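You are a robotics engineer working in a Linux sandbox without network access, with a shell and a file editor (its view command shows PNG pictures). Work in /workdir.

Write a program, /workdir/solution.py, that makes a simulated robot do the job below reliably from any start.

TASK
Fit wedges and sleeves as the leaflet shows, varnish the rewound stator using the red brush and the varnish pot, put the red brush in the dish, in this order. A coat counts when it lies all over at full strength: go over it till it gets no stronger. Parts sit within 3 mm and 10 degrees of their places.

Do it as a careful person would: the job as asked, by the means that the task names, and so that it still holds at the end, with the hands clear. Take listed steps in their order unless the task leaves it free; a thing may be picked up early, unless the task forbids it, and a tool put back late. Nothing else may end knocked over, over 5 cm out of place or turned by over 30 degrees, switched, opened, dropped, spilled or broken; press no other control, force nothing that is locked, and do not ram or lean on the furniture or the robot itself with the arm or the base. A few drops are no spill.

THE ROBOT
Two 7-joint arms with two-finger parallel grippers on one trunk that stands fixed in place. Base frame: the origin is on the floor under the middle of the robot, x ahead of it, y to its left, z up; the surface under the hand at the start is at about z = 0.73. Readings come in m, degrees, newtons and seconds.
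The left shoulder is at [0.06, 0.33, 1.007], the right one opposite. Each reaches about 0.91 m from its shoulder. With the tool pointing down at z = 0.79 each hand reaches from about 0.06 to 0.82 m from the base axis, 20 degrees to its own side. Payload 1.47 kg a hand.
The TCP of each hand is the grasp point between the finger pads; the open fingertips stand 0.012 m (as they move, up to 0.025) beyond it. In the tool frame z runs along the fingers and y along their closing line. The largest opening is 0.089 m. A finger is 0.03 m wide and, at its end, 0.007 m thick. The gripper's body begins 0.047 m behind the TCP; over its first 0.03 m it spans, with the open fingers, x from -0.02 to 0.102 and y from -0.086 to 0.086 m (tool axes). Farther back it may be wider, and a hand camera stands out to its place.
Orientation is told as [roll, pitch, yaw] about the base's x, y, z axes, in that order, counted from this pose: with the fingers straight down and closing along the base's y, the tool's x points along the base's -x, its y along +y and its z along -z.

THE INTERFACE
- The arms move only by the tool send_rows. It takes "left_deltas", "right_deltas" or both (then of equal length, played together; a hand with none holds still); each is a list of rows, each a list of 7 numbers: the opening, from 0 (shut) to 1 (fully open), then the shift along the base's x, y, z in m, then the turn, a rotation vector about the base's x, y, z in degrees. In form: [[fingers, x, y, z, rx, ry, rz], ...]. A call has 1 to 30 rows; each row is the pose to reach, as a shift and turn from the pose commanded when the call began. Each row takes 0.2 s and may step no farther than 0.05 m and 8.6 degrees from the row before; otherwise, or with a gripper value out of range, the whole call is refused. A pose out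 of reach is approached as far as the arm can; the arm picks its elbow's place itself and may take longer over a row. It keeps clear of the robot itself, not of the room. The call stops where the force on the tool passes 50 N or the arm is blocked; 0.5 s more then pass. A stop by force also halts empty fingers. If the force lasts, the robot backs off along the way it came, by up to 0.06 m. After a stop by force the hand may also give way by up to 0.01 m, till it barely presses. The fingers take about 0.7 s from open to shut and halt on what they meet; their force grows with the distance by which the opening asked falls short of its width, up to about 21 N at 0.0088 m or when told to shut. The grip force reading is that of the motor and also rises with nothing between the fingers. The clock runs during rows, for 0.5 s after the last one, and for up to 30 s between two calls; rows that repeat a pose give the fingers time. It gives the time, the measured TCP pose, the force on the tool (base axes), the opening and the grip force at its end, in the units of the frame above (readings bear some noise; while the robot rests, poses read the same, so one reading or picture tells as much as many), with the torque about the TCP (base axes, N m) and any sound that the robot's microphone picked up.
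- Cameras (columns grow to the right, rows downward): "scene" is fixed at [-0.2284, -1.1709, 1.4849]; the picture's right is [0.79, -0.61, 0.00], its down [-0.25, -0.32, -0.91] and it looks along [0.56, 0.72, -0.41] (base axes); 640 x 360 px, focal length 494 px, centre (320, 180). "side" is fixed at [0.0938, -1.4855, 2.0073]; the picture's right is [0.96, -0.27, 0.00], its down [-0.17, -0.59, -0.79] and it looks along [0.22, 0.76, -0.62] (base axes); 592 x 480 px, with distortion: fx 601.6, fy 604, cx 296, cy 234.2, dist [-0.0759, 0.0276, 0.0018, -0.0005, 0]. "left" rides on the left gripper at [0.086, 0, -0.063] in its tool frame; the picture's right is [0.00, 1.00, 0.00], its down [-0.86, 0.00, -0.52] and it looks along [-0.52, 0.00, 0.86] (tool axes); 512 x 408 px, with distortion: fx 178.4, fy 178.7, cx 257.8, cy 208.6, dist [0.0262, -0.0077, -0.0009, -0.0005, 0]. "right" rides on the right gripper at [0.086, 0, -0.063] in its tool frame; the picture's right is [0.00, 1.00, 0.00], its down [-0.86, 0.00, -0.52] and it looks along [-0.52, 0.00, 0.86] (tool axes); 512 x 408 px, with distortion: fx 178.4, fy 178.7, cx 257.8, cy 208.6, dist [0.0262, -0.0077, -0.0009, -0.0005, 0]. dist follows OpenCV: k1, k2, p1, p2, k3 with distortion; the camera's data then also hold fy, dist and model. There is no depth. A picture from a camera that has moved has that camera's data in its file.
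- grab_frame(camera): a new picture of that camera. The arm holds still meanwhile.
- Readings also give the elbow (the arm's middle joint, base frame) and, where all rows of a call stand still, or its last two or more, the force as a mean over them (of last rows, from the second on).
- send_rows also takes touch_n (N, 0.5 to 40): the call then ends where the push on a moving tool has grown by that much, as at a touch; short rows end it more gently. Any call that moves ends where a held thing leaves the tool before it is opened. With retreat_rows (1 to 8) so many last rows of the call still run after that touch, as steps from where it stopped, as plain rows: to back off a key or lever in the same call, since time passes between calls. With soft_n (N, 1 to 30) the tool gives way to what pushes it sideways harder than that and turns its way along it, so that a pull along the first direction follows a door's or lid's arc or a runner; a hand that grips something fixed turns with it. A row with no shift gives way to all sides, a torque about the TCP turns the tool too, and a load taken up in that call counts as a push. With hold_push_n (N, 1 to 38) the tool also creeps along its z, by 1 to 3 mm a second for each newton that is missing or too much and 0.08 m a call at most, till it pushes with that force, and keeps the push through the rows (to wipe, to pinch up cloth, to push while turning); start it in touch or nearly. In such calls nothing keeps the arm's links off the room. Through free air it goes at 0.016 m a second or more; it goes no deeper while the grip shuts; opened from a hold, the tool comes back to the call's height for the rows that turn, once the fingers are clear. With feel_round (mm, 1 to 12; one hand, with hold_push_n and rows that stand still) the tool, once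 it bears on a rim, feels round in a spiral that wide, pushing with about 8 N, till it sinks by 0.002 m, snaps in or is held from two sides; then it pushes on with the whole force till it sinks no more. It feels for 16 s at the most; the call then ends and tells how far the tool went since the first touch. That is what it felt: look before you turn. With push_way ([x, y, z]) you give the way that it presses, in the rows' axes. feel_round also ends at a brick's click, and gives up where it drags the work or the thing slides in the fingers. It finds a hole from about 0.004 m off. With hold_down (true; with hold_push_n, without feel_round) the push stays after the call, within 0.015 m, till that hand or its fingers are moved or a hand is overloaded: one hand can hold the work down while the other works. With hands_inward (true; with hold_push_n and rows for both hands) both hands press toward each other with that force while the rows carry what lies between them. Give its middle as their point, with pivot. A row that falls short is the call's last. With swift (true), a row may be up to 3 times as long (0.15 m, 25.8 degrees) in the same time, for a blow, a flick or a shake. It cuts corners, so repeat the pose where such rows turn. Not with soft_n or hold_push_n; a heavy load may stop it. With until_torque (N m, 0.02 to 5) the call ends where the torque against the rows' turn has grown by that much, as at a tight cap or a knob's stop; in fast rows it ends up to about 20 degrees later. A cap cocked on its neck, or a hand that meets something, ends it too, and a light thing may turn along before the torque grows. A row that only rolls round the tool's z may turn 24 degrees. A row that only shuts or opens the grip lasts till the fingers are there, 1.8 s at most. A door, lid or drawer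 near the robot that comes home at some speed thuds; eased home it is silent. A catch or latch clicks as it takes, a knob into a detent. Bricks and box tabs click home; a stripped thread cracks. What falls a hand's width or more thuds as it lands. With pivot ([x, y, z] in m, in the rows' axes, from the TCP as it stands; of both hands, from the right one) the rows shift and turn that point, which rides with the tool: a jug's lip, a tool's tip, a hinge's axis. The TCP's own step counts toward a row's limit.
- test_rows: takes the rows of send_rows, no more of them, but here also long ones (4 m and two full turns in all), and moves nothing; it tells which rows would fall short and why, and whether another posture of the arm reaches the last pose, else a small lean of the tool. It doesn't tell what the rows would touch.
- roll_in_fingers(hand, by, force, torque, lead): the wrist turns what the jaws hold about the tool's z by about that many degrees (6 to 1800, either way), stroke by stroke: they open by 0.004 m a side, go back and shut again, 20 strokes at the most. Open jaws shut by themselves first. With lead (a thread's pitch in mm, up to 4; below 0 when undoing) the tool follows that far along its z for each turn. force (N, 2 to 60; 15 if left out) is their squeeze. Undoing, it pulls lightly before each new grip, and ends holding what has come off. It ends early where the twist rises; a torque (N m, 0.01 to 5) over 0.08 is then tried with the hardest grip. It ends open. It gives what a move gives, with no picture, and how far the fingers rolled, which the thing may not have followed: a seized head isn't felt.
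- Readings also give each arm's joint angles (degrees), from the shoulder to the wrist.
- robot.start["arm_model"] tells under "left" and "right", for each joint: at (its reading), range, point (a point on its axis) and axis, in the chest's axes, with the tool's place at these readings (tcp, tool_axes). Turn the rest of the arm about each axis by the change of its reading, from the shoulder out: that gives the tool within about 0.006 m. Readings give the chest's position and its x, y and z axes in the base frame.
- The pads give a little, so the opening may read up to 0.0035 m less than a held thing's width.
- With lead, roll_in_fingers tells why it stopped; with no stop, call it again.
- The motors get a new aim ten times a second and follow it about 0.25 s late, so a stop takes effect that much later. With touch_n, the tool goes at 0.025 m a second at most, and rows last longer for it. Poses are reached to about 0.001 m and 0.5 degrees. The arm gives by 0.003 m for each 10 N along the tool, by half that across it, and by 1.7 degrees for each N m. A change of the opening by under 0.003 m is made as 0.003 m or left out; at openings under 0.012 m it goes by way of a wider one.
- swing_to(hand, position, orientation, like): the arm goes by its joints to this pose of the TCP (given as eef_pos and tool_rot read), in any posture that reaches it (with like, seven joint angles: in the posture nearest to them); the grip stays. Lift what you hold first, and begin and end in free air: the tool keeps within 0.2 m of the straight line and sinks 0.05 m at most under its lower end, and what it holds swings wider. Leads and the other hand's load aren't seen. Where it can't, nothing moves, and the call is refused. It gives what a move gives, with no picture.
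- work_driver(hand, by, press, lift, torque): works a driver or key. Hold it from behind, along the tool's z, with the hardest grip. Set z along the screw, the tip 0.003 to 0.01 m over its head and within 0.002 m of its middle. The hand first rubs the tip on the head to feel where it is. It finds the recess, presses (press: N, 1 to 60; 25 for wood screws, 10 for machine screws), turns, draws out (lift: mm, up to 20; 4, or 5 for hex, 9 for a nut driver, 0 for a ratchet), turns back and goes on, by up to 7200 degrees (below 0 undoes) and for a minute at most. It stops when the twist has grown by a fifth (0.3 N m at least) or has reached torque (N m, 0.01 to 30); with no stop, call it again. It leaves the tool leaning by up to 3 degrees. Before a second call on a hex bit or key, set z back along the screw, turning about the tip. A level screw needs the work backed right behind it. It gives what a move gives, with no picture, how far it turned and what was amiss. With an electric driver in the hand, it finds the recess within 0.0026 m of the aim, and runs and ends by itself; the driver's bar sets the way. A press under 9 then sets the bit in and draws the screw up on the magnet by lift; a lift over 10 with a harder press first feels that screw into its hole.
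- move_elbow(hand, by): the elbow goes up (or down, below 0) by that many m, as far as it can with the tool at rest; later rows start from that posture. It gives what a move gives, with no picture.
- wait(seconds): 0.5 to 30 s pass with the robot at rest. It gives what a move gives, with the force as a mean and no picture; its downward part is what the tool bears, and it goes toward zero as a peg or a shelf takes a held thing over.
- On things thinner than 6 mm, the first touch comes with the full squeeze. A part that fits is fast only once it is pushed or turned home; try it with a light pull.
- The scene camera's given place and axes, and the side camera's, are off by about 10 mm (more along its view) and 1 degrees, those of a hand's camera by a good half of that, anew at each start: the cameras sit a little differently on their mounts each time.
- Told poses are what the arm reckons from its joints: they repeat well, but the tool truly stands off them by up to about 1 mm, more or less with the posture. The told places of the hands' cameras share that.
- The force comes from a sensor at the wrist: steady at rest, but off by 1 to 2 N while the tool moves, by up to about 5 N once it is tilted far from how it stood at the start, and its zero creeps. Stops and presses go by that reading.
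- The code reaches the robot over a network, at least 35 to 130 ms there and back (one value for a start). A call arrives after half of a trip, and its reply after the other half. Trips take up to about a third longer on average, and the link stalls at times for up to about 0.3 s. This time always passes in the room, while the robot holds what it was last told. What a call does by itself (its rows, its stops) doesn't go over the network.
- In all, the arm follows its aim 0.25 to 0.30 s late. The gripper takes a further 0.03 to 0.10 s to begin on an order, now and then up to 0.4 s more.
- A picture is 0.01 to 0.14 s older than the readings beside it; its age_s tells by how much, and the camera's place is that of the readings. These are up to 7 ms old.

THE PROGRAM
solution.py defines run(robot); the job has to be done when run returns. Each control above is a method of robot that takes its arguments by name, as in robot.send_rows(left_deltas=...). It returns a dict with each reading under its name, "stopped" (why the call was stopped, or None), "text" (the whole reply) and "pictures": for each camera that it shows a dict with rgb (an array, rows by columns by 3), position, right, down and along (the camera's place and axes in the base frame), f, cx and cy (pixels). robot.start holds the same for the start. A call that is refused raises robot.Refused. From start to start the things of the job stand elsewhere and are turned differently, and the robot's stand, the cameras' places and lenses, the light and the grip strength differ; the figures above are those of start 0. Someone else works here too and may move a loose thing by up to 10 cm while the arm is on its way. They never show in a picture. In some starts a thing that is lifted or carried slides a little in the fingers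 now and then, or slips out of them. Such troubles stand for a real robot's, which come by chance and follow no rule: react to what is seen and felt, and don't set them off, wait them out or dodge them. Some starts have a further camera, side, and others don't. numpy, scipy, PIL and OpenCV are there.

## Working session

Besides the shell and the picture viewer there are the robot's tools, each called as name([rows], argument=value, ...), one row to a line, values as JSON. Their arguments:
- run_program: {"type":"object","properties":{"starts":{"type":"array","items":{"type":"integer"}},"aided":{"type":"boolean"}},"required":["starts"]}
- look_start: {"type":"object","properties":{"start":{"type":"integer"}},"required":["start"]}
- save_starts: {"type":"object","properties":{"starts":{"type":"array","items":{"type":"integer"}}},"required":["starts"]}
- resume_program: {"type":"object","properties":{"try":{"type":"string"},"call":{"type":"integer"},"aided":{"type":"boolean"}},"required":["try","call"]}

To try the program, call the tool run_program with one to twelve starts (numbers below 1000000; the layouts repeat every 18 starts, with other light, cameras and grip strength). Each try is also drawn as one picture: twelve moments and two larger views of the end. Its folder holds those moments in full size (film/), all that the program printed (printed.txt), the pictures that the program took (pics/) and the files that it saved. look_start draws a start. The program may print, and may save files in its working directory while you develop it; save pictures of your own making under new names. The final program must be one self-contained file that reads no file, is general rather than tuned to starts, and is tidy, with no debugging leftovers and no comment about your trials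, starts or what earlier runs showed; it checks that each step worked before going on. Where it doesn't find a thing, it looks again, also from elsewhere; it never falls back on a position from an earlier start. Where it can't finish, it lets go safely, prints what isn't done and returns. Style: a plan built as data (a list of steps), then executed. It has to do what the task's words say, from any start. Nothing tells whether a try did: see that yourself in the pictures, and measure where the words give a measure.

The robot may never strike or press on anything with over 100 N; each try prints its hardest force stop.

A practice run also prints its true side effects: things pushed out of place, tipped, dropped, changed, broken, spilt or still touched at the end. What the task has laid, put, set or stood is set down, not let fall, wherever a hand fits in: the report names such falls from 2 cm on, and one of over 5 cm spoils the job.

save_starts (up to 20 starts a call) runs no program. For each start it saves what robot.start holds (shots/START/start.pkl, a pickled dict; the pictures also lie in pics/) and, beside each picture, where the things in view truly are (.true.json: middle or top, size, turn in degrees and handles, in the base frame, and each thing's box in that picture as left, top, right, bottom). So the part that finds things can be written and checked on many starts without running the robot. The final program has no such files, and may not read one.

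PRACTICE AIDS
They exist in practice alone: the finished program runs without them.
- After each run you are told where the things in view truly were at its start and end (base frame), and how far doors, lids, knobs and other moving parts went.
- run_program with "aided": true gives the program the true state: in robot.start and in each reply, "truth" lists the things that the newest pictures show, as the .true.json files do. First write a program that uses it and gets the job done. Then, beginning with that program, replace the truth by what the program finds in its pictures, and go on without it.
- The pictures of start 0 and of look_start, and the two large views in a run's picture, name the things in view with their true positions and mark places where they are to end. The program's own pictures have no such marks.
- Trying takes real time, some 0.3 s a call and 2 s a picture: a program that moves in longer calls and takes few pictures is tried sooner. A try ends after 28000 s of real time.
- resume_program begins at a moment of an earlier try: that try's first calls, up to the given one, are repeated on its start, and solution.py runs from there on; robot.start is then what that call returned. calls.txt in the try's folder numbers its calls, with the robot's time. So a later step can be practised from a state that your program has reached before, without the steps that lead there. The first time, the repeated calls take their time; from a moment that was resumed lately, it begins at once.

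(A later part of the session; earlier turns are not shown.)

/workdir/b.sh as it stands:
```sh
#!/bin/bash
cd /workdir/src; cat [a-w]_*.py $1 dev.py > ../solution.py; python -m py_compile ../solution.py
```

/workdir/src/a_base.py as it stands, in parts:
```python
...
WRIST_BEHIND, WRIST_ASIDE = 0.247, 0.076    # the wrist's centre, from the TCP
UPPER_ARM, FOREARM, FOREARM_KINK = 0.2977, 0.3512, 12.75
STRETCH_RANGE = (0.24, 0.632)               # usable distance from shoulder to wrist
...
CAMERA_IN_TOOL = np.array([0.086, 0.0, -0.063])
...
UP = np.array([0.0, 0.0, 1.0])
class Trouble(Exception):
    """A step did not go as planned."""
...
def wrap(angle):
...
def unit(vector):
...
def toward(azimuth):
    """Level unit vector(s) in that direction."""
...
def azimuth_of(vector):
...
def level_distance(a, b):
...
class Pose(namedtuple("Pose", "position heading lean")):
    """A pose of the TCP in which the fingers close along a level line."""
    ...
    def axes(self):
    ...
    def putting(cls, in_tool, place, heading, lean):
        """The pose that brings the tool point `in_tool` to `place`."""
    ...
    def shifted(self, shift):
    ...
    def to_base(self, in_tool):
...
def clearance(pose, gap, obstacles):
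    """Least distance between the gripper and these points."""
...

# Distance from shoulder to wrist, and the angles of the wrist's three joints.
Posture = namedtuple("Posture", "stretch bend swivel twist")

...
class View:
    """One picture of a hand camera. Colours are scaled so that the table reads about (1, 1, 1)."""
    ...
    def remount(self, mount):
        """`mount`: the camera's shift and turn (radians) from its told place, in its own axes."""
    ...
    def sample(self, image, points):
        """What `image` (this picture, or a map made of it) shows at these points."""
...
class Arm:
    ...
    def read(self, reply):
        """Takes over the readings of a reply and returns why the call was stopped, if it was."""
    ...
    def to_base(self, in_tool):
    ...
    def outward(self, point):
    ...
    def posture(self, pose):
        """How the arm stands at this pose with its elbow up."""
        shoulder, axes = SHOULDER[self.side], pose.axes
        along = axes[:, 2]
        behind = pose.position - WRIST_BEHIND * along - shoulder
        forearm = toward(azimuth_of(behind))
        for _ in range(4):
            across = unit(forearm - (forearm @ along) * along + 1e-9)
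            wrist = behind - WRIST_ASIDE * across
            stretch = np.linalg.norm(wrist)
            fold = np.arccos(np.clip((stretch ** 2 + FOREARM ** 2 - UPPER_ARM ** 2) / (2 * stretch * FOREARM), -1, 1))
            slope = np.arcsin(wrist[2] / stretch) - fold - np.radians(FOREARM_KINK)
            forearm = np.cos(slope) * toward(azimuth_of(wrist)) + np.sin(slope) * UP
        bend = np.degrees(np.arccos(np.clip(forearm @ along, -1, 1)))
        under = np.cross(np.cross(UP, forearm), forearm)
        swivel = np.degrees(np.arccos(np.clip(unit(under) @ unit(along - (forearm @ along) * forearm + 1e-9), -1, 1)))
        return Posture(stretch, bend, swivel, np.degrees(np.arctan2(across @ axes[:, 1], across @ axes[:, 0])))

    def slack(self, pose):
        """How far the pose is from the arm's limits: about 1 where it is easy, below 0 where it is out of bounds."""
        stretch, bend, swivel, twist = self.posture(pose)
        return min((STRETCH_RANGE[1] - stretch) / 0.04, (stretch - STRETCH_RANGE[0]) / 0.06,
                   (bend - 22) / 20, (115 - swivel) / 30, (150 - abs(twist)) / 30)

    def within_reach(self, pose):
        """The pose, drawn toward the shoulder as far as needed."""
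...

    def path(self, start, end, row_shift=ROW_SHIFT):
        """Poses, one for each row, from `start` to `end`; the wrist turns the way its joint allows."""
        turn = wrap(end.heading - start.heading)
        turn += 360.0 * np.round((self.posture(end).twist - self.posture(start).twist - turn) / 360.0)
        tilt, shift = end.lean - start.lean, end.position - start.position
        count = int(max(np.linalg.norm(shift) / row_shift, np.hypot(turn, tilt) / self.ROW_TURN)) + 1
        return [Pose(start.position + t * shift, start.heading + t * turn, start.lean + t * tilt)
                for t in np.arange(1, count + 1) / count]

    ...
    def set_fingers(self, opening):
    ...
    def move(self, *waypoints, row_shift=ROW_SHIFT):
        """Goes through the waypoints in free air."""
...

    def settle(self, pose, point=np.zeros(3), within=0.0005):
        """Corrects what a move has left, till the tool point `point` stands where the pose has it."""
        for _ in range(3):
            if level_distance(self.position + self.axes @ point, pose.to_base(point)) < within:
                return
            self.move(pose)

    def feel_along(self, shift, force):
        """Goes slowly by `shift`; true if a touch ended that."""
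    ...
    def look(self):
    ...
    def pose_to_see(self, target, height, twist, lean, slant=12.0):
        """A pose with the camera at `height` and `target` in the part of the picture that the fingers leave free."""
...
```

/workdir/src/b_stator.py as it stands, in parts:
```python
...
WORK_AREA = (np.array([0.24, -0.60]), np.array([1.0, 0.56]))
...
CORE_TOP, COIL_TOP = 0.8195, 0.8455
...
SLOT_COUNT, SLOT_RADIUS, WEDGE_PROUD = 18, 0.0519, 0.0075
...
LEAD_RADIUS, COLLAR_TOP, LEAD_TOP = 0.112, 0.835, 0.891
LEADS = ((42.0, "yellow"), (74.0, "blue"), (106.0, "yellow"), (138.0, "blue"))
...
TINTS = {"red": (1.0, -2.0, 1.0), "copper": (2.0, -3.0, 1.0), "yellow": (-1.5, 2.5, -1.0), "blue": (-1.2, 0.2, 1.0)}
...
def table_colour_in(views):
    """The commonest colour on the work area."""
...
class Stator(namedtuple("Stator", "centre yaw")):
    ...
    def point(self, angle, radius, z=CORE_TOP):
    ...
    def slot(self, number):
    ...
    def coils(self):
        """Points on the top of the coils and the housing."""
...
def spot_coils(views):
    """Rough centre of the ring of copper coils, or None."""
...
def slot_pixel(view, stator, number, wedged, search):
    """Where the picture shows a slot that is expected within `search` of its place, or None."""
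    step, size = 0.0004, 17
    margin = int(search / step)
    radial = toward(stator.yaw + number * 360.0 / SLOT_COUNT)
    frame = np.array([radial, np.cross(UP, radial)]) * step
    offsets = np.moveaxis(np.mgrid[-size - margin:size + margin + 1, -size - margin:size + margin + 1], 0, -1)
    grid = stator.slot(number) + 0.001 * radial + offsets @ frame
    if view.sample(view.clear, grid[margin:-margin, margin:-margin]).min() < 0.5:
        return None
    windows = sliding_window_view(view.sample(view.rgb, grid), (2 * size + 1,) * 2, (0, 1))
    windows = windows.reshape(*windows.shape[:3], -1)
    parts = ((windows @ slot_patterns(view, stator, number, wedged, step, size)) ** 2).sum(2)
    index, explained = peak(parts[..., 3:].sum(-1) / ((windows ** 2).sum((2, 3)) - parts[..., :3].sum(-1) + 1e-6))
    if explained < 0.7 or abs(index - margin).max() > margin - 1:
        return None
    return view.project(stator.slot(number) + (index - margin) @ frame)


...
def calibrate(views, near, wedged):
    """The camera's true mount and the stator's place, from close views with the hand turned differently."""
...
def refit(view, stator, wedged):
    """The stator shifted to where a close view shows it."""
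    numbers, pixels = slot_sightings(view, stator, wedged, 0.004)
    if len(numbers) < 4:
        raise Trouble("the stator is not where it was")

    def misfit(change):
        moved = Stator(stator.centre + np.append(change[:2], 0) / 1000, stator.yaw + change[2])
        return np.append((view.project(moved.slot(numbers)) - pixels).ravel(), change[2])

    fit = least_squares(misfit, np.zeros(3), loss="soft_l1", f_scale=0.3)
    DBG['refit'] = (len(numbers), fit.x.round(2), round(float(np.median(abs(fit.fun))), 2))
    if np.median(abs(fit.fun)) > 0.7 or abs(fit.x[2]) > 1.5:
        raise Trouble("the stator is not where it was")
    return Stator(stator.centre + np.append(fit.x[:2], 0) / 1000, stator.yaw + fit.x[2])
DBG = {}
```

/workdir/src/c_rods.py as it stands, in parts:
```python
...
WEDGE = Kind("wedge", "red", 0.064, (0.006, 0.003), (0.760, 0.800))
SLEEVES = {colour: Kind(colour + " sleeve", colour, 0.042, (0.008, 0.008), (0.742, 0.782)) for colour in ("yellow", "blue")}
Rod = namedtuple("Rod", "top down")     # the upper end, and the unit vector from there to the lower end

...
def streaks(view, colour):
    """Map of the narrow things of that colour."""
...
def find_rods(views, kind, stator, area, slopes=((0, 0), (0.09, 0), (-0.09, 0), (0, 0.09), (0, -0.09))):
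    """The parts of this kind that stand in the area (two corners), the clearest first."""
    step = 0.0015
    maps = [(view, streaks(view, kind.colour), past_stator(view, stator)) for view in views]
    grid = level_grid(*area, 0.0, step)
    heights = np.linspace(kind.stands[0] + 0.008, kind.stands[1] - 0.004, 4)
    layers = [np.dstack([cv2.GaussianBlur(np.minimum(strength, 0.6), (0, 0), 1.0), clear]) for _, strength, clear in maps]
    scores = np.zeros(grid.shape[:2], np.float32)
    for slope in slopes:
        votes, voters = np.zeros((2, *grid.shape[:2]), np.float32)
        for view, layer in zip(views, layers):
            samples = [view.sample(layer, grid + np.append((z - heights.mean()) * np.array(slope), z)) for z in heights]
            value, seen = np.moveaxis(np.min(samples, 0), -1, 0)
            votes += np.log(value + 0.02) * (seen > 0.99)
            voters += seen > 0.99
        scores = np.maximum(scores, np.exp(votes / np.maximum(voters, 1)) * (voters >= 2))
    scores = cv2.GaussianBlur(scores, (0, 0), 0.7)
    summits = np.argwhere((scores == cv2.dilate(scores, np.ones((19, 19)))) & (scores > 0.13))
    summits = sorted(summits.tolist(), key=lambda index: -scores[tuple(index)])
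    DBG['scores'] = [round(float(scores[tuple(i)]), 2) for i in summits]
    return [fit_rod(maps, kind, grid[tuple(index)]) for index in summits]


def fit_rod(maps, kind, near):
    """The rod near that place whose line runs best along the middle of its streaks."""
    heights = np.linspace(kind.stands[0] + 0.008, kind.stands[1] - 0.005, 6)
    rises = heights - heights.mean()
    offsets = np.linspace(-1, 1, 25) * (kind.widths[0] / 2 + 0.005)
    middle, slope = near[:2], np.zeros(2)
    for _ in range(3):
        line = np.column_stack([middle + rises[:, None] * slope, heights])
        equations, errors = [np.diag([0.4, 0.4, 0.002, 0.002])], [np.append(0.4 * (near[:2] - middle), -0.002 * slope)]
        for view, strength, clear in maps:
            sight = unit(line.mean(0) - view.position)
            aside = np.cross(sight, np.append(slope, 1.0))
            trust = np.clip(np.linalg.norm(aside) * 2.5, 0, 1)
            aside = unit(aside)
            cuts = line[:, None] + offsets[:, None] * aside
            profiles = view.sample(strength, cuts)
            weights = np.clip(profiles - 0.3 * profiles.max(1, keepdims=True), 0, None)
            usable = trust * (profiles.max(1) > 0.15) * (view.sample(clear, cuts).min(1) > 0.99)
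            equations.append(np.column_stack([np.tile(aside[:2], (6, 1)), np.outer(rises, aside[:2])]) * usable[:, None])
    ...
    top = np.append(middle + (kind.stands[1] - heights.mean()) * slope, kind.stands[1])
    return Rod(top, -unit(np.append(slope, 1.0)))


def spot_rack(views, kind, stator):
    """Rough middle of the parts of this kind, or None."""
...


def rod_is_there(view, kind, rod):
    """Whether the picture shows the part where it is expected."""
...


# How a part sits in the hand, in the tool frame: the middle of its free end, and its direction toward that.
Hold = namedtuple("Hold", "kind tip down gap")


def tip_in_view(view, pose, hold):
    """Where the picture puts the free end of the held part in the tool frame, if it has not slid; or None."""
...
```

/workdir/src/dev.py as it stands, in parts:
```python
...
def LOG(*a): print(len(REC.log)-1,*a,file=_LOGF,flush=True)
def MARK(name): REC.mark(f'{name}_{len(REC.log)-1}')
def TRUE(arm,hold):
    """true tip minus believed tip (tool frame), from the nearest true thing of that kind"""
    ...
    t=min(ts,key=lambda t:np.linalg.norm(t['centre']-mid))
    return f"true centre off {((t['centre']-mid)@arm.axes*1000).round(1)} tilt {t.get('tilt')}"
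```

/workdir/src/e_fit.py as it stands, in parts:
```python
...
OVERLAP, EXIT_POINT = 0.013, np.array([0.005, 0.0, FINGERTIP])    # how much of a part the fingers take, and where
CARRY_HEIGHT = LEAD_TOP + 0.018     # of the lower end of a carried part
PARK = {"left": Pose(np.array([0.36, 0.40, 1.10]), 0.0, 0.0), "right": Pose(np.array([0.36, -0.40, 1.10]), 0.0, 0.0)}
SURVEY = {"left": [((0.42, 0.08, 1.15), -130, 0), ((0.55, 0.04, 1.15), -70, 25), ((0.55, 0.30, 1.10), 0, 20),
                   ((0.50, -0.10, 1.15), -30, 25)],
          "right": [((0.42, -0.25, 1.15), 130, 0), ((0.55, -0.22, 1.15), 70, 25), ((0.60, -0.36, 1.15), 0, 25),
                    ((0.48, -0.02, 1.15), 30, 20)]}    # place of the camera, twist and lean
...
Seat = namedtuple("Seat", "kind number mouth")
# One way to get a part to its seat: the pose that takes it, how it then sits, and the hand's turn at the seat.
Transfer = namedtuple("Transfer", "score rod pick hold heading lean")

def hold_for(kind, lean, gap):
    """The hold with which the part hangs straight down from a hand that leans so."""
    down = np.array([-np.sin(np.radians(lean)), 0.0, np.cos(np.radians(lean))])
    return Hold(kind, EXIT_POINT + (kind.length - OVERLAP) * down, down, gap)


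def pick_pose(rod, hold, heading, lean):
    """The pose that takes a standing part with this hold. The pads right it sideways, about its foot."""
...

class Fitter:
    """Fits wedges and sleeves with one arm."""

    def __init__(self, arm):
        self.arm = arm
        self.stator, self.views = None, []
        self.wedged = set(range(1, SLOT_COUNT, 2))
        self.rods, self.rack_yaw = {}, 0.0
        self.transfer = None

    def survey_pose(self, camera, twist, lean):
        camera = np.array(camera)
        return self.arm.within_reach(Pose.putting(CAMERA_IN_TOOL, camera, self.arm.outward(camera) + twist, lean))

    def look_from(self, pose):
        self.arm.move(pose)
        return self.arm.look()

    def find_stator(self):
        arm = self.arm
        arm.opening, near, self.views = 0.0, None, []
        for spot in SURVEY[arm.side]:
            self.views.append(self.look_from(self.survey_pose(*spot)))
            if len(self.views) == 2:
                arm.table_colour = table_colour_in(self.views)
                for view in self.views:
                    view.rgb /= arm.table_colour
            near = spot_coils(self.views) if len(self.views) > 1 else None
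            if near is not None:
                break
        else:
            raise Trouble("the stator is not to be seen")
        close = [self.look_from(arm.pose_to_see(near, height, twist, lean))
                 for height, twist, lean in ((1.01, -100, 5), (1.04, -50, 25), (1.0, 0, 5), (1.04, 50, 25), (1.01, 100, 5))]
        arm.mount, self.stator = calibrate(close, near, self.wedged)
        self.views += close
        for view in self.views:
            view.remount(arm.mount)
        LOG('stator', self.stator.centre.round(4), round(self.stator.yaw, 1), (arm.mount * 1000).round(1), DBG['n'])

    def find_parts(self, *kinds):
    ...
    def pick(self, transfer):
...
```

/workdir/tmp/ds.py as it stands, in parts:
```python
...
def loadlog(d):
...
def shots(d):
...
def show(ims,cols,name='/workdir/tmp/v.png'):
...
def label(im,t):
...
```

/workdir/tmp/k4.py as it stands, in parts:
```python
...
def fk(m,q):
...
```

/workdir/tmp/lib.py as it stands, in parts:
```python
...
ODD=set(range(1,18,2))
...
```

```bash
cd /workdir; python - <<'E'
s=open('src/a_base.py').read()
s=s.replace("UPPER_ARM, FOREARM, FOREARM_KINK = 0.2977, 0.3512, 12.75","UPPER_ARM, UPPER_ARM_KINK, FOREARM, FOREARM_KINK = 0.2977, 10.16, 0.3512, 12.75")
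s=s.replace('''# Distance from shoulder to wrist, and the angles of the wrist's three joints.
Posture = namedtuple("Posture", "stretch bend swivel twist")''','''def corner(a, b, opposite):
    """The angle between the sides a and b of a triangle."""
    return np.degrees(np.arccos(np.clip((a * a + b * b - opposite ** 2) / (2 * a * b), -1, 1)))


# Distance from shoulder to wrist, the angles of the wrist's three joints, and all seven joints as they read.
Posture = namedtuple("Posture", "stretch bend swivel twist joints")''')
a=s.index("        for _ in range(4):\n            across"); b=s.index("    def slack(")
s=s[:a]+'''        for _ in range(4):
            across = unit(forearm - (forearm @ along) * along + 1e-9)
            wrist = behind - WRIST_ASIDE * across
            stretch, plane = np.linalg.norm(wrist), azimuth_of(wrist)
            rise = np.degrees(np.arcsin(wrist[2] / stretch))
            slope = np.radians(rise - corner(stretch, FOREARM, UPPER_ARM) - FOREARM_KINK)
            forearm = np.cos(slope) * toward(plane) + np.sin(slope) * UP
        left = toward(plane + 90.0)
        bend = np.degrees(np.arccos(np.clip(forearm @ along, -1, 1)))
        swivel = np.degrees(np.arctan2(along @ left, along @ np.cross(left, forearm)))
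        twist = np.degrees(np.arctan2(across @ axes[:, 1], across @ axes[:, 0]))
        mirror = 1.0 if self.side == "right" else -1.0
        joints = [mirror * plane, 90.0 - rise - corner(stretch, UPPER_ARM, FOREARM) - UPPER_ARM_KINK, 0.0,
                  180.0 - corner(UPPER_ARM, FOREARM, stretch) + UPPER_ARM_KINK + FOREARM_KINK,
                  mirror * swivel, bend, -mirror * twist]
        return Posture(stretch, bend, swivel, twist, np.array(joints))

'''+s[b:]
s=s.replace("stretch, bend, swivel, twist = self.posture(pose)","stretch, bend, swivel, twist, _ = self.posture(pose)").replace("(115 - swivel)","(115 - abs(swivel))")
s=s.replace('''    def path(self, start, end, row_shift=ROW_SHIFT):
        """Poses, one for each row, from `start` to `end`; the wrist turns the way its joint allows."""''','''    def path(self, start, end, step=ROW_SHIFT, turn_step=ROW_TURN):
        """Poses in even steps from `start` to `end`; the wrist turns the way its joint allows."""''')
s=s.replace("np.linalg.norm(shift) / row_shift, np.hypot(turn, tilt) / self.ROW_TURN","np.linalg.norm(shift) / step, np.hypot(turn, tilt) / turn_step")
s=s.replace('''    def settle(self''','''    def travel(self, *waypoints):
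        """Goes far, high over the things, by the joints: so the elbow stays up and off the walls."""
        for waypoint in waypoints:
            for pose in self.path(self.pose, waypoint, 0.16, 100.0):
                pose = self.within_reach(pose)
                orientation = Rotation.from_matrix(pose.axes * [-1, 1, -1]).as_euler("xyz", degrees=True)
                try:
                    stopped = self.read(self.robot.swing_to(
                        hand=self.side, position=pose.position.tolist(), orientation=orientation.tolist(),
                        like=self.posture(pose).joints.tolist()))
                except self.robot.Refused as refusal:
                    stopped = str(refusal)
                if stopped:
                    raise Trouble(stopped)

    def settle(self''')
open('src/a_base.py','w').write(s)
E
cd tmp; cat > k5.py <<'E'
from k4 import *
rng=np.random.default_rng(0)
for side in ('left','right'):
    A=Arm(Rb,side); m=s['arm_model'][side]; errs=[]; sink=[]; dev=[]
    def rp():
        while True:
            p=np.array([rng.uniform(.4,.78),rng.uniform(-.15,.38),.985])*([1,1,1] if side=='left' else [1,-1,1])
            P=A.within_reach(Pose(p,A.outward(p)+rng.uniform(-120,120),rng.choice([0,10,20,30])))
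            if A.slack(P)>=0: return P
    for _ in range(300):
        a,b=rp(),rp(); p,R=fk(m,A.posture(a).joints); errs.append(np.linalg.norm(p-a.position))
        ps=[a]+[A.within_reach(x) for x in A.path(a,b,.16,100.)]
        for u,v in zip(ps,ps[1:]):
            ju,jv=A.posture(u).joints,A.posture(v).joints
            tip=lambda q:(lambda p,R:p+R@[0,0,.075])(*fk(m,q))
            d=tip((ju+jv)/2)-(tip(ju)+tip(jv))/2; sink.append(d[2]); dev.append(np.linalg.norm(d[:2]))
    print(np.max(errs),np.percentile(sink,[0,1,50,100]),np.percentile(dev,[50,100]),len(sink)/300)
E
python k5.py
```

```text
0.0019120073074936374 [-0.028 -0.018  0.     0.018] [0.005 0.038] 2.06
0.0020744299296438992 [-0.032 -0.021  0.     0.015] [0.005 0.039] 2.02
```

```bash
cd /workdir; sed -i 's/self.path(self.pose, waypoint, 0.16, 100.0)/self.path(self.pose, waypoint, 0.14, 50.0)/' src/a_base.py; cd tmp; sed -i 's/.16,100./.14,50./' k5.py; python k5.py; cat > v8.py <<'E'
from lib import *
s=shots('/workdir/runs/021_start3')
ks=[k for k in s if k.startswith('tip')]; hs=[k for k in s if k.startswith('hover')]
ims=[label(cv2.resize(s[k]['rgb'][170:320,215:300],None,fx=1.4,fy=1.4,interpolation=cv2.INTER_CUBIC),k) for k in ks]
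a=np.hstack(ims)
ims=[label(s[k]['rgb'][110:340,110:400],k) for k in hs[:10]]
b=np.vstack([np.hstack(ims[:5]),np.hstack(ims[5:])])
show([a,b],1)
E
python v8.py; grep -E "^[0-9]+ (---|tip|the stator)" ../runs/021_start3/log.txt | cut -c1-90
```

```text
0.0019120073074936374 [-0.011 -0.008 -0.     0.016] [0.003 0.022] 2.74
0.0020744299296438992 [-0.014 -0.01  -0.     0.013] [0.003 0.025] 2.7466666666666666
22 --- wedge 0 score 0.34 gap 0.003 lean 20 twist -74
33 tip [ 1.2 -2.9  0. ] true centre off [-0.2  0.2 -0.1] tilt 0
43 --- wedge 2 score 0.4 gap 0.006 lean 10 twist 59
51 tip None true centre off [-0.3  0.4  1. ] tilt 6
61 --- wedge 4 score 0.4 gap 0.006 lean 10 twist -81
69 tip [15.3 -2.4  0. ] true centre off [ 0.3  0.6 -0. ] tilt 6
71 the stator is not where it was
79 --- wedge 6 score 0.35 gap 0.003 lean 20 twist 48
90 tip [ 0.8 -1.1  0. ] true centre off [ 1.6 -0.7  1.1] tilt 0
102 --- wedge 8 score 0.4 gap 0.003 lean 20 twist 85
110 tip [-4.   0.5  0. ] true centre off [-1.9  0.1 -0.8] tilt 0
123 --- wedge 10 score 0.4 gap 0.003 lean 20 twist -58
132 tip [-1.6 -0.7  0. ] true centre off [ 0.8 -0.3  1.2] tilt 1
145 --- wedge 12 score 0.37 gap 0.006 lean 10 twist 70
154 tip [-2.2 -0.2  0. ] true centre off [-0.   0.2  0.9] tilt 6
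156 the stator is not where it was
164 --- wedge 14 score 0.4 gap 0.006 lean 10 twist -70
175 tip [-2.2 -0.4  0. ] true centre off [ 0.5 -0.1 -0.7] tilt 7
185 --- wedge 16 score 0.4 gap 0.003 lean 20 twist 62
193 tip [-1.4 -0.8  0. ] true centre off [0.1 0.3 0.9] tilt 0
213 --- yellow sleeve 42.0 score 0.3 gap 0.008 lean 0 twist 30
221 tip [-3.  -0.2  0. ] true centre off [-1.2 -0.3 -0.6] tilt 0
231 --- yellow sleeve 106.0 score 0.5 gap 0.008 lean 20 twist -30
242 tip [-2.5 -0.5  0. ] true centre off [-0.3 -0.  -0.2] tilt 0
244 the stator is not where it was
255 --- blue sleeve 74.0 score 0.41 gap 0.008 lean 20 twist 30
263 tip [ 0.2 -0.8  0. ] true centre off [ 0.3 -0.5  0. ] tilt 1
273 --- blue sleeve 138.0 score 0.4 gap 0.008 lean 30 twist -30
281 tip [-3.2 -0.5  0. ] true centre off [ 0.1  0.7 -0.4] tilt 0
283 the stator is not where it was
```

View /workdir/tmp/v.png

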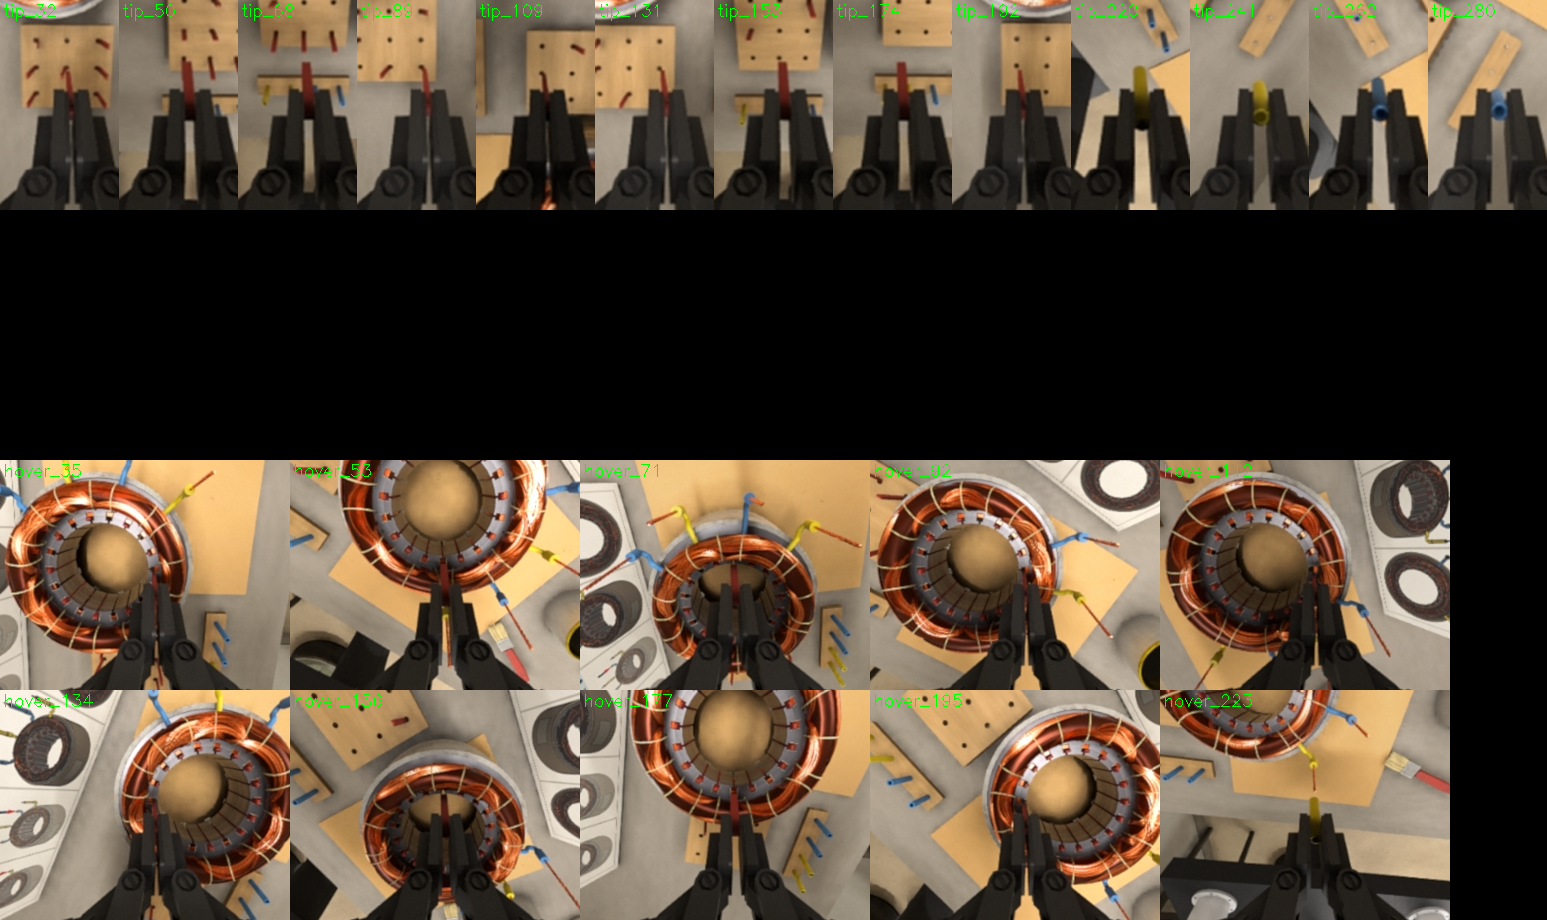

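```bash
cd /workdir/tmp; cat >> lib.py <<'E'
def runviews(d):
    """all pictures of a run as Views (left arm calibrated from its first 7)"""
    log=loadlog(d); P=[]; last=None
    for i,(n,kw,r) in enumerate(log):
        if 'left_eef_pos' in r: last=r
        if n=='grab_frame': P.append(dict(r['pictures'][kw['camera']],reading=last,side=kw['camera'],call=i,mark=kw.get('_mark','')))
    L=[p for p in P if p['side']=='left']
    col=table_colour_in([View(p,np.zeros(6),0,np.ones(3)) for p in L[:2]])
    V=[View(p,np.zeros(6),p['reading']['left_finger_gap'],col) for p in L]
    m,st=calibrate(V[2:7],spot_coils(V[:2]),ODD)
    for v,p in zip(V,L): v.remount(m); v.p=p
    return V,st,log
E
cat > v9.py <<'E'
from lib import *
V,st,log=runviews('/workdir/runs/021_start16')
for c in SLEEVES:
    r=find_rods(V[:10],SLEEVES[c],st,WORK_AREA,slopes=[(0,0)]); print(c,DBG['scores'],[x.top[:2].round(2) for x in r])
E
python v9.py
```

```text
yellow [0.47, 0.46, 0.15, 0.14, 0.14, 0.14] [array([0.45, 0.16]), array([0.45, 0.2 ]), array([ 0.68, -0.38]), array([ 0.76, -0.38]), array([ 0.76, -0.36]), array([ 0.71, -0.38])]
blue [0.37, 0.37] [array([0.45, 0.09]), array([0.45, 0.13])]
```

```bash
cd /workdir; python - <<'E'
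s=open('src/c_rods.py').read()
s=s.replace('''Rod = namedtuple("Rod", "top down")     # the upper end, and the unit vector from there to the lower end''','''Rod = namedtuple("Rod", "top down score")     # the upper end, the unit vector to the lower end, how clearly it shows''')
s=s.replace('''    summits = sorted(summits.tolist(), key=lambda index: -scores[tuple(index)])
    DBG['scores'] = [round(float(scores[tuple(i)]), 2) for i in summits]
    return [fit_rod(maps, kind, grid[tuple(index)]) for index in summits]''','''    rods = [Rod(*fit_rod(maps, kind, grid[i, j]), scores[i, j]) for i, j in summits]
    return sorted(rods, key=lambda rod: -rod.score)''')
s=s.replace('''    """The rod near that place whose line runs best along the middle of its streaks."""''','''    """Upper end and direction of the line near that place that runs best along the middle of the streaks."""''')
s=s.replace("    return Rod(top, -unit(np.append(slope, 1.0)))","    return top, -unit(np.append(slope, 1.0))")
a=s.index("def spot_rack"); b=s.index("def rod_is_there")
s=s[:a]+'''def spot_rack(views, kinds, stator):
    """Rough middle of the parts of these kinds, or None."""
    rods = [rod for kind in kinds for rod in find_rods(views, kind, stator, WORK_AREA, slopes=[(0, 0)])]
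    if not rods:
        return None
    tops = np.array([rod.top for rod in rods])
    close = level_distance(tops[:, None], tops) < 0.115
    group = tops[close[(close @ np.array([rod.score - 0.12 for rod in rods])).argmax()]]
    return (group.mean(0) + np.median(group, 0)) / 2


'''+s[b:]
a=s.index("def tip_in_view")
s=s[:a]+'''def tip_offset(sightings, hold):
    """How far the free end of the held part is off its expected place (tool frame), or None if it isn't seen.

    `sightings`: pairs of a view and the hand's pose, with different things behind the part.
    """
    step = 0.0003
    ahead, aside = np.array([hold.down[2], 0.0, -hold.down[0]]), np.array([0.0, 1.0, 0.0])
    forward, across = np.arange(-0.016, 0.02, step), np.arange(-30, 31) * step
    strip = hold.tip + forward[:, None, None] * ahead + across[:, None] * aside
    colours = np.array([view.sample(view.rgb, position + strip @ axes.T) for view, (position, axes) in sightings])
    DBG['strip'] = colours
    amount = colours @ np.float32(TINTS[hold.kind.colour])
    purity = cv2.blur((amount / (colours.mean(-1) + 0.15)).min(0), (5, 5))
    middle = abs(across) < 0.003
    inside = np.flatnonzero(purity[:, middle].max(1) > max(0.2, 0.5 * purity[:, middle].max()))
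    if len(inside) < 8 or not 12 < inside[-1] < len(forward) - 14:
        return None
    end = inside[-1]
    section = np.clip(amount[:, max(end - 14, 0):end - 4].mean((0, 1)), 0, None)
    section = np.clip(section - 0.4 * section.max(), 0, None)
    sideways = across @ section / section.sum()
    profile = amount[:, :, abs(across - sideways) < 0.3 * hold.gap].mean(2)
    profile = profile[profile[:, end + 4:end + 14].max(1).argmin()]
    fall = np.clip(-np.diff(profile[end - 10:end + 12]), 0, None) ** 2
    edge = forward[end - 10] + step * (0.5 + np.arange(len(fall)) @ fall / fall.sum())
    return (edge - (sum(hold.kind.widths) - hold.gap) / 2) * ahead + sideways * aside
'''
s=s.replace('Hold = namedtuple("Hold", "kind tip down gap")','Hold = namedtuple("Hold", "kind tip down gap lean")')
s=s.replace("# How a part sits in the hand, in the tool frame: the middle of its free end, and its direction toward that.","# How a part sits in the hand: the middle of its free end and its direction (tool frame),\n# its width between the pads, and the lean of the hand at which it hangs straight down.")
open('src/c_rods.py','w').write(s)

s=open('src/e_fit.py').read()
s=s.replace("CARRY_HEIGHT = LEAD_TOP + 0.018","CARRY_HEIGHT = LEAD_TOP + 0.025")
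s=s.replace('''# One way to get a part to its seat: the pose that takes it, how it then sits, and the hand's turn at the seat.
Transfer = namedtuple("Transfer", "score rod pick hold heading lean")''','''# One way to take a part: the pose for it, and how the part then sits in the hand.
Pick = namedtuple("Pick", "score rod pose hold")
LEANS = (0, 10, 20, 30)


class PartAstray(Trouble):
    """A part is not where it was seen, or has left the fingers."""


class StatorAstray(Trouble):
    """The stator is not where it was seen."""''')
s=s.replace("down, down, gap)","down, down, gap, lean)")
a=s.index("class Fitter")
s=s[:a]+'''class Fitter:
    """Fits wedges and sleeves with one arm."""

    def __init__(self, arm):
        self.arm = arm
        self.stator, self.views = None, []
        self.wedged = set(range(1, SLOT_COUNT, 2))
        self.rods, self.rack_yaw = {}, 0.0
        self.hold = None

    def survey_pose(self, camera, twist, lean):
        camera = np.array(camera)
        return self.arm.within_reach(Pose.putting(CAMERA_IN_TOOL, camera, self.arm.outward(camera) + twist, lean))

    def look_from(self, pose):
        self.arm.travel(pose)
        return self.arm.look()

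    def find_stator(self):
        arm = self.arm
        near, self.views = None, []
        for spot in SURVEY[arm.side]:
            self.views.append(self.look_from(self.survey_pose(*spot)))
            if len(self.views) == 2 and self.stator is None:
                arm.table_colour = table_colour_in(self.views)
                for view in self.views:
                    view.rgb /= arm.table_colour
            near = spot_coils(self.views) if len(self.views) > 1 else None
            if near is not None:
                break
        else:
            raise Trouble("the stator is not to be seen")
        lift = 0.06 if self.hold else 0.0
        close = [self.look_from(arm.pose_to_see(near, height + lift, twist, lean))
                 for height, twist, lean in ((1.01, -100, 5), (1.04, -50, 25), (1.01, 0, 5), (1.04, 50, 25), (1.01, 100, 5))]
        arm.mount, self.stator = calibrate(close, near, self.wedged)
        self.views += close
        for view in self.views:
            view.remount(arm.mount)
        LOG('stator', self.stator.centre.round(4), round(self.stator.yaw, 1), (arm.mount * 1000).round(1), DBG['n'])

    def find_parts(self, kinds):
        arm = self.arm
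        arm.set_fingers(0.0)
        middle = spot_rack(self.views, kinds, self.stator)
        views = [self.look_from(arm.pose_to_see(middle, 1.03, twist, lean, slant))
                 for twist, lean, slant in ((65, 12, 0), (0, 15, 26), (-65, 12, 0))]
        self.views += views
        for kind in kinds:
            self.rods[kind] = find_rods(views, kind, self.stator, (middle[:2] - 0.11, middle[:2] + 0.11))
            LOG('rods', kind.name, [round(float(r.score), 2) for r in self.rods[kind]])

    def seat(self, kind, number):
        stator = self.stator
        return Seat(kind, number, stator.slot(number) if kind is WEDGE else stator.point(number, LEAD_RADIUS, LEAD_TOP))

    def ways_to_pick(self, kind, rod):
        """The best way to take this part for each hold."""
        others = [other.top + depth * other.down for rods in self.rods.values() for other in rods if other is not rod
                  for depth in (0.0, 0.006, 0.012, 0.018)]
        obstacles = np.vstack([self.stator.coils(), self.stator.leads(), *others])
        ways = {}
        for turn in (0, 90, -90) if kind is WEDGE else (0, 30, -30, 60, -60):
            for lean in LEANS:
                hold = hold_for(kind, lean, kind.widths[turn != 0])
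                pose = pick_pose(rod, hold, self.rack_yaw + turn, lean)
                score = min(self.arm.slack(pose), self.arm.slack(pose.shifted(0.075 * UP)),
                            (clearance(pose, hold.gap + 0.016, obstacles) - 0.005) / 0.01)
                ways.setdefault((hold.gap, lean), []).append(Pick(score, rod, pose, hold))
        return [max(picks, key=lambda pick: pick.score) for picks in ways.values()]

    def way_to_seat(self, seat, hold):
        """How easy the best heading at the seat is with this hold, and that heading."""
        if seat.kind is WEDGE:
            radial = azimuth_of(seat.mouth - self.stator.centre) + 90.0 * WEDGE.widths.index(hold.gap)
            headings = [radial, radial + 180.0]
        else:
            headings = self.arm.outward(seat.mouth) + np.array([0.0, 30.0, -30.0])
        return max((min(self.arm.slack(Pose.putting(hold.tip, seat.mouth + rise * UP, heading, hold.lean))
                        for rise in (0.015, -0.04)), heading) for heading in headings)

    def choose(self, seats):
        """The pick for the first of these seats that leaves good ones for the others."""
        kind = seats[0].kind
        if not self.rods.get(kind):
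            raise PartAstray(f"no {kind.name} is to be seen")
        ways = [self.ways_to_pick(kind, rod) for rod in self.rods[kind]]
        scores = np.array([[pick.score for pick in picks] for picks in ways])
        holds = [pick.hold for pick in ways[0]]
        ease = np.array([[self.way_to_seat(seat, hold)[0] for hold in holds] for seat in seats[:len(ways)]])
        liking = np.array([-0.01 * abs(hold.lean - 12) - 0.1 * (hold.gap < 0.005) for hold in holds])
        table = np.minimum(np.minimum(ease[:, None], scores), 0.5) + liking
        best = linear_sum_assignment(np.exp(-3 * table.max(2)))[1][0]
        LOG('---', kind.name, seats[0].number, 'score', round(table[0, best].max(), 2))
        return ways[best][table[0, best].argmax()]

    def carry_pose(self, pose, hold):
        """The pose over this one in which the part passes over everything."""
        return self.arm.within_reach(pose.shifted(max(0.0, CARRY_HEIGHT - pose.to_base(hold.tip)[2]) * UP))

    def take(self, pick):
        arm, hold, pose = self.arm, pick.hold, pick.pose
        before = pose.shifted(-0.03 * pose.axes @ hold.down)
        arm.move(self.carry_pose(arm.pose, hold))
        arm.travel(self.carry_pose(pose, hold))
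        arm.opening = hold.gap + 0.016
        arm.move(before)
        there = rod_is_there(arm.look(), hold.kind, pick.rod); MARK('pre')
        if not there:
            raise PartAstray(f"the {hold.kind.name} is not where it was")
        arm.move(pose, row_shift=0.01)
        arm.settle(pose)
        arm.set_fingers(0.0)
        if abs(arm.gap - hold.gap) > 0.0013:
            arm.set_fingers(hold.gap + 0.016)
            raise PartAstray(f"the {hold.kind.name} is not in the fingers")
        self.rods[hold.kind] = [rod for rod in self.rods[hold.kind] if rod is not pick.rod]
        self.hold = hold._replace(tip=(pose.to_base(hold.tip) - arm.position) @ arm.axes * [1, 0, 1])
        arm.move(before, row_shift=0.006)
        arm.move(before.shifted(0.04 * UP), self.carry_pose(pose, hold))

    def look_over_stator(self, heading, lean, slant, aside=0.0):
        """A view of the whole stator; its place is brought up to date by it."""
        arm, centre = self.arm, self.stator.centre
        pose = arm.pose_to_see(centre + aside * toward(heading + 90), 1.07, heading - arm.outward(centre), lean, slant)
        view = self.look_from(self.carry_pose(pose, self.hold) if self.hold else pose)
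        stator = refit(view, self.stator, self.wedged)
        if stator is None:
            raise StatorAstray("the stator is not where it was")
        self.stator = stator
        return view

    def sight(self, heading):
        """Measures the stator and the free end of the held part, with the hand turned as for the seat."""
        sightings = []
        for slant, aside in ((3.0, 0.012), (7.0, -0.012)):
            view = self.look_over_stator(heading, self.hold.lean, slant, aside); MARK('sight')
            sightings.append((view, (self.arm.position, self.arm.axes)))
            LOG('refit', DBG.get('refit'))
        offset = tip_offset(sightings, self.hold)
        LOG('tip', self.hold.kind.name, self.hold.gap, self.hold.lean, None if offset is None else (offset * 1000).round(1), TRUE(self.arm, self.hold))
        SAVE(dict(hold=tuple(self.hold[1:]), kind=self.hold.kind.name, offset=offset, strip=DBG['strip']))
        if offset is not None and np.linalg.norm(offset) < 0.005:
            self.hold = self.hold._replace(tip=self.hold.tip + offset)

    def insert(self, kind, number, aside):
        """Lets the held part into its seat, aiming `aside` (tool frame) of it; false if it meets the rim."""
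        arm = self.arm
        heading = self.way_to_seat(self.seat(kind, number), self.hold)[1]
        self.sight(heading)
        seat, hold = self.seat(kind, number), self.hold
        tip = hold.tip + aside

        def at(rise):
            return Pose.putting(tip, seat.mouth + rise * UP, heading, hold.lean)

        depth, obstacles = 0.05, np.vstack([self.stator.coils(), self.stator.leads(but=number)])
        while clearance(at(-depth), hold.gap + 0.01, obstacles) < 0.003:
            depth -= 0.001
        above = arm.within_reach(at(max(0.015, COIL_TOP + 0.012 - seat.mouth[2])))
        arm.travel(self.carry_pose(above, hold))
        arm.move(above, at(0.015))
        arm.move(at(0.007), row_shift=0.004)
        arm.settle(at(0.007), tip)
        LOG('err', ((arm.to_base(tip) - at(0.007).to_base(tip)) * 1000).round(1), round(wrap(heading - arm.outward(seat.mouth))), TRUE(arm, hold))
        touched = arm.feel_along(-0.015 * UP, 6.0) or arm.feel_along((0.008 - depth) * UP, 6.0)
        reached = (seat.mouth - arm.to_base(tip))[2]
        if touched:
            LOG('touch', round(reached * 1000, 1), arm.force)
        if reached > 0.007:
            arm.set_fingers(hold.gap + 0.01)
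            self.hold = None
        arm.move(at(0.015), row_shift=0.012)
        arm.move(above, self.carry_pose(above, hold))
        return self.hold is None

    def fit(self, kind, numbers):
        """Fits a part to the first of these seats."""
        arm = self.arm
        self.take(self.choose([self.seat(kind, number) for number in numbers]))
        for aside in ((0, 0), (0, 0), (1.5, 0), (-1.5, 0), (0, 1.5), (0, -1.5)):
            if self.insert(kind, numbers[0], np.append(aside, 0) / 1000):
                break
        if kind is WEDGE:
            self.wedged.add(numbers[0])
        self.look_over_stator(arm.pose.heading, arm.pose.lean, 10.0); MARK('after')
'''
open('src/e_fit.py','w').write(s)
s=open('src/b_stator.py').read()
s=s.replace('''        raise Trouble("the stator is not where it was")''','''        return None''').replace("where a close view shows it.","where a close view shows it, or None if it isn't near its place.")
open('src/b_stator.py','w').write(s)
s=open('src/dev.py').read()
s+='''def SAVE(d): REC.log[-1][1].setdefault('_data',[]).append(d)
'''
s=s.replace('''    return f"true centre off''','''    SAVE(dict(true=(t['centre']-mid)@arm.axes,tilt=t.get('tilt')))
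    return f"true centre off''')
open('src/dev.py','w').write(s)
E
cat > src/x_run1.py <<'E'
def run(robot):
    L=Arm(robot,'left'); R=Arm(robot,'right'); R.set_fingers(0); L.set_fingers(0)
    R.travel(PARK['right'])
    F=Fitter(L); F.find_stator(); F.find_parts([WEDGE])
    slots=list(range(0,18,2))
    for i in range(9): F.fit(WEDGE,slots[i:])
    F.find_parts(SLEEVES.values())
    for c in ('yellow','blue'):
        leads=[a for a,k in LEADS if k==c]
        for i in range(2): F.fit(SLEEVES[c],leads[i:])
    L.travel(PARK['left'])
E
./b.sh x_run1.py
```

```text
(no output)
```

run_program(starts=[23,29], aided=true)

```text
start 23: the program ran to its end; ended at 578 s after 431 calls; force stops 0; side effects: none; picture: runs/022_start23/film.png
truly, at the start (base frame, m): slot wedge middle [0.542, 0.145, 0.768], turned 0.0 degrees; slot wedge middle [0.588, 0.181, 0.768], turned 0.0 degrees; slot wedge middle [0.588, 0.145, 0.768], turned 0.0 degrees; slot wedge middle [0.588, 0.109, 0.768], turned 0.0 degrees; slot wedge middle [0.628, 0.181, 0.768], turned 0.0 degrees; slot wedge middle [0.628, 0.145, 0.768], turned 0.0 degrees; yellow sleeve middle [0.45, 0.199, 0.761], turned -90.0 degrees; blue sleeve middle [0.45, 0.127, 0.761], turned -90.0 degrees; yellow sleeve middle [0.45, 0.163, 0.761], turned -90.0 degrees; blue sleeve middle [0.45, 0.091, 0.761], turned -90.0 degrees; red brush middle [0.359, 0.047, 0.737], turned -96.0 degrees; rewound stator middle [0.611, -0.036, 0.812], turned 106.0 degrees; varnish pot middle [0.413, -0.356, 0.761], turned -16.0 degrees; dish top [0.633, -0.392, 0.734], turned -66.0 degrees
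truly, at the end (base frame, m): slot wedge middle [0.569, -0.039, 0.795], turned 6.0 degrees; slot wedge middle [0.606, 0.016, 0.795], turned -74.0 degrees; slot wedge middle [0.577, -0.005, 0.795], turned -35.0 degrees; slot wedge middle [0.65, -0.075, 0.795], turned -54.0 degrees; slot wedge middle [0.67, -0.046, 0.795], turned -13.0 degrees; slot wedge middle [0.666, -0.012, 0.795], turned 25.0 degrees; slot wedge middle [0.617, -0.085, 0.795], turned -94.0 degrees; slot wedge middle [0.585, -0.071, 0.795], turned 44.0 degrees; slot wedge middle [0.641, 0.013, 0.795], turned 67.0 degrees; yellow sleeve middle [0.526, 0.025, 0.856], turned -93.0 degrees; blue sleeve middle [0.508, -0.034, 0.856], turned -173.0 degrees; yellow sleeve middle [0.526, -0.094, 0.856], turned -133.0 degrees; blue sleeve middle [0.572, -0.135, 0.856], turned 154.0 degrees; red brush middle [0.359, 0.047, 0.737], turned -96.0 degrees; rewound stator middle [0.611, -0.036, 0.812], turned 106.0 degrees; varnish pot middle [0.413, -0.356, 0.761], turned -16.0 degrees

start 29: the program ran to its end; ended at 391 s after 295 calls; force stops 0; side effects: none; picture: runs/022_start29/film.png
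truly, at the start (base frame, m): yellow sleeve middle [0.55, 0.249, 0.761], turned -90.0 degrees; blue sleeve middle [0.55, 0.177, 0.761], turned -90.0 degrees; yellow sleeve middle [0.55, 0.213, 0.761], turned -90.0 degrees; blue sleeve middle [0.55, 0.141, 0.761], turned -90.0 degrees; red brush middle [0.511, -0.349, 0.737], turned 117.0 degrees; rewound stator middle [0.725, 0.008, 0.812], turned -167.0 degrees; varnish pot middle [0.638, -0.295, 0.761], turned -66.0 degrees; dish top [0.674, -0.43, 0.734], turned -90.0 degrees
truly, at the end (base frame, m): slot wedge middle [0.714, 0.132, 0.753], turned -6.0 degrees; slot wedge middle [0.688, 0.195, 0.768], turned 0.0 degrees; slot wedge middle [0.688, 0.159, 0.768], turned 0.0 degrees; slot wedge middle [0.728, 0.159, 0.768], turned 1.0 degrees; yellow sleeve middle [0.55, 0.249, 0.761], turned -90.0 degrees; blue sleeve middle [0.55, 0.177, 0.761], turned -90.0 degrees; yellow sleeve middle [0.55, 0.213, 0.761], turned -90.0 degrees; blue sleeve middle [0.55, 0.141, 0.761], turned -90.0 degrees; red brush middle [0.511, -0.349, 0.737], turned 117.0 degrees; rewound stator middle [0.725, 0.008, 0.812], turned -167.0 degrees; varnish pot middle [0.638, -0.295, 0.761], turned -66.0 degrees; dish top [0.674, -0.43, 0.734], turned -90.0 degrees; drip sheet middle [0.655, -0.04, 0.732], turned -90.0 degrees; leaflet middle [1.005, 0.017, 0.863], turned -92.0 degrees
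CRASH <run_path>.PartAstray: the wedge is not where it was
```

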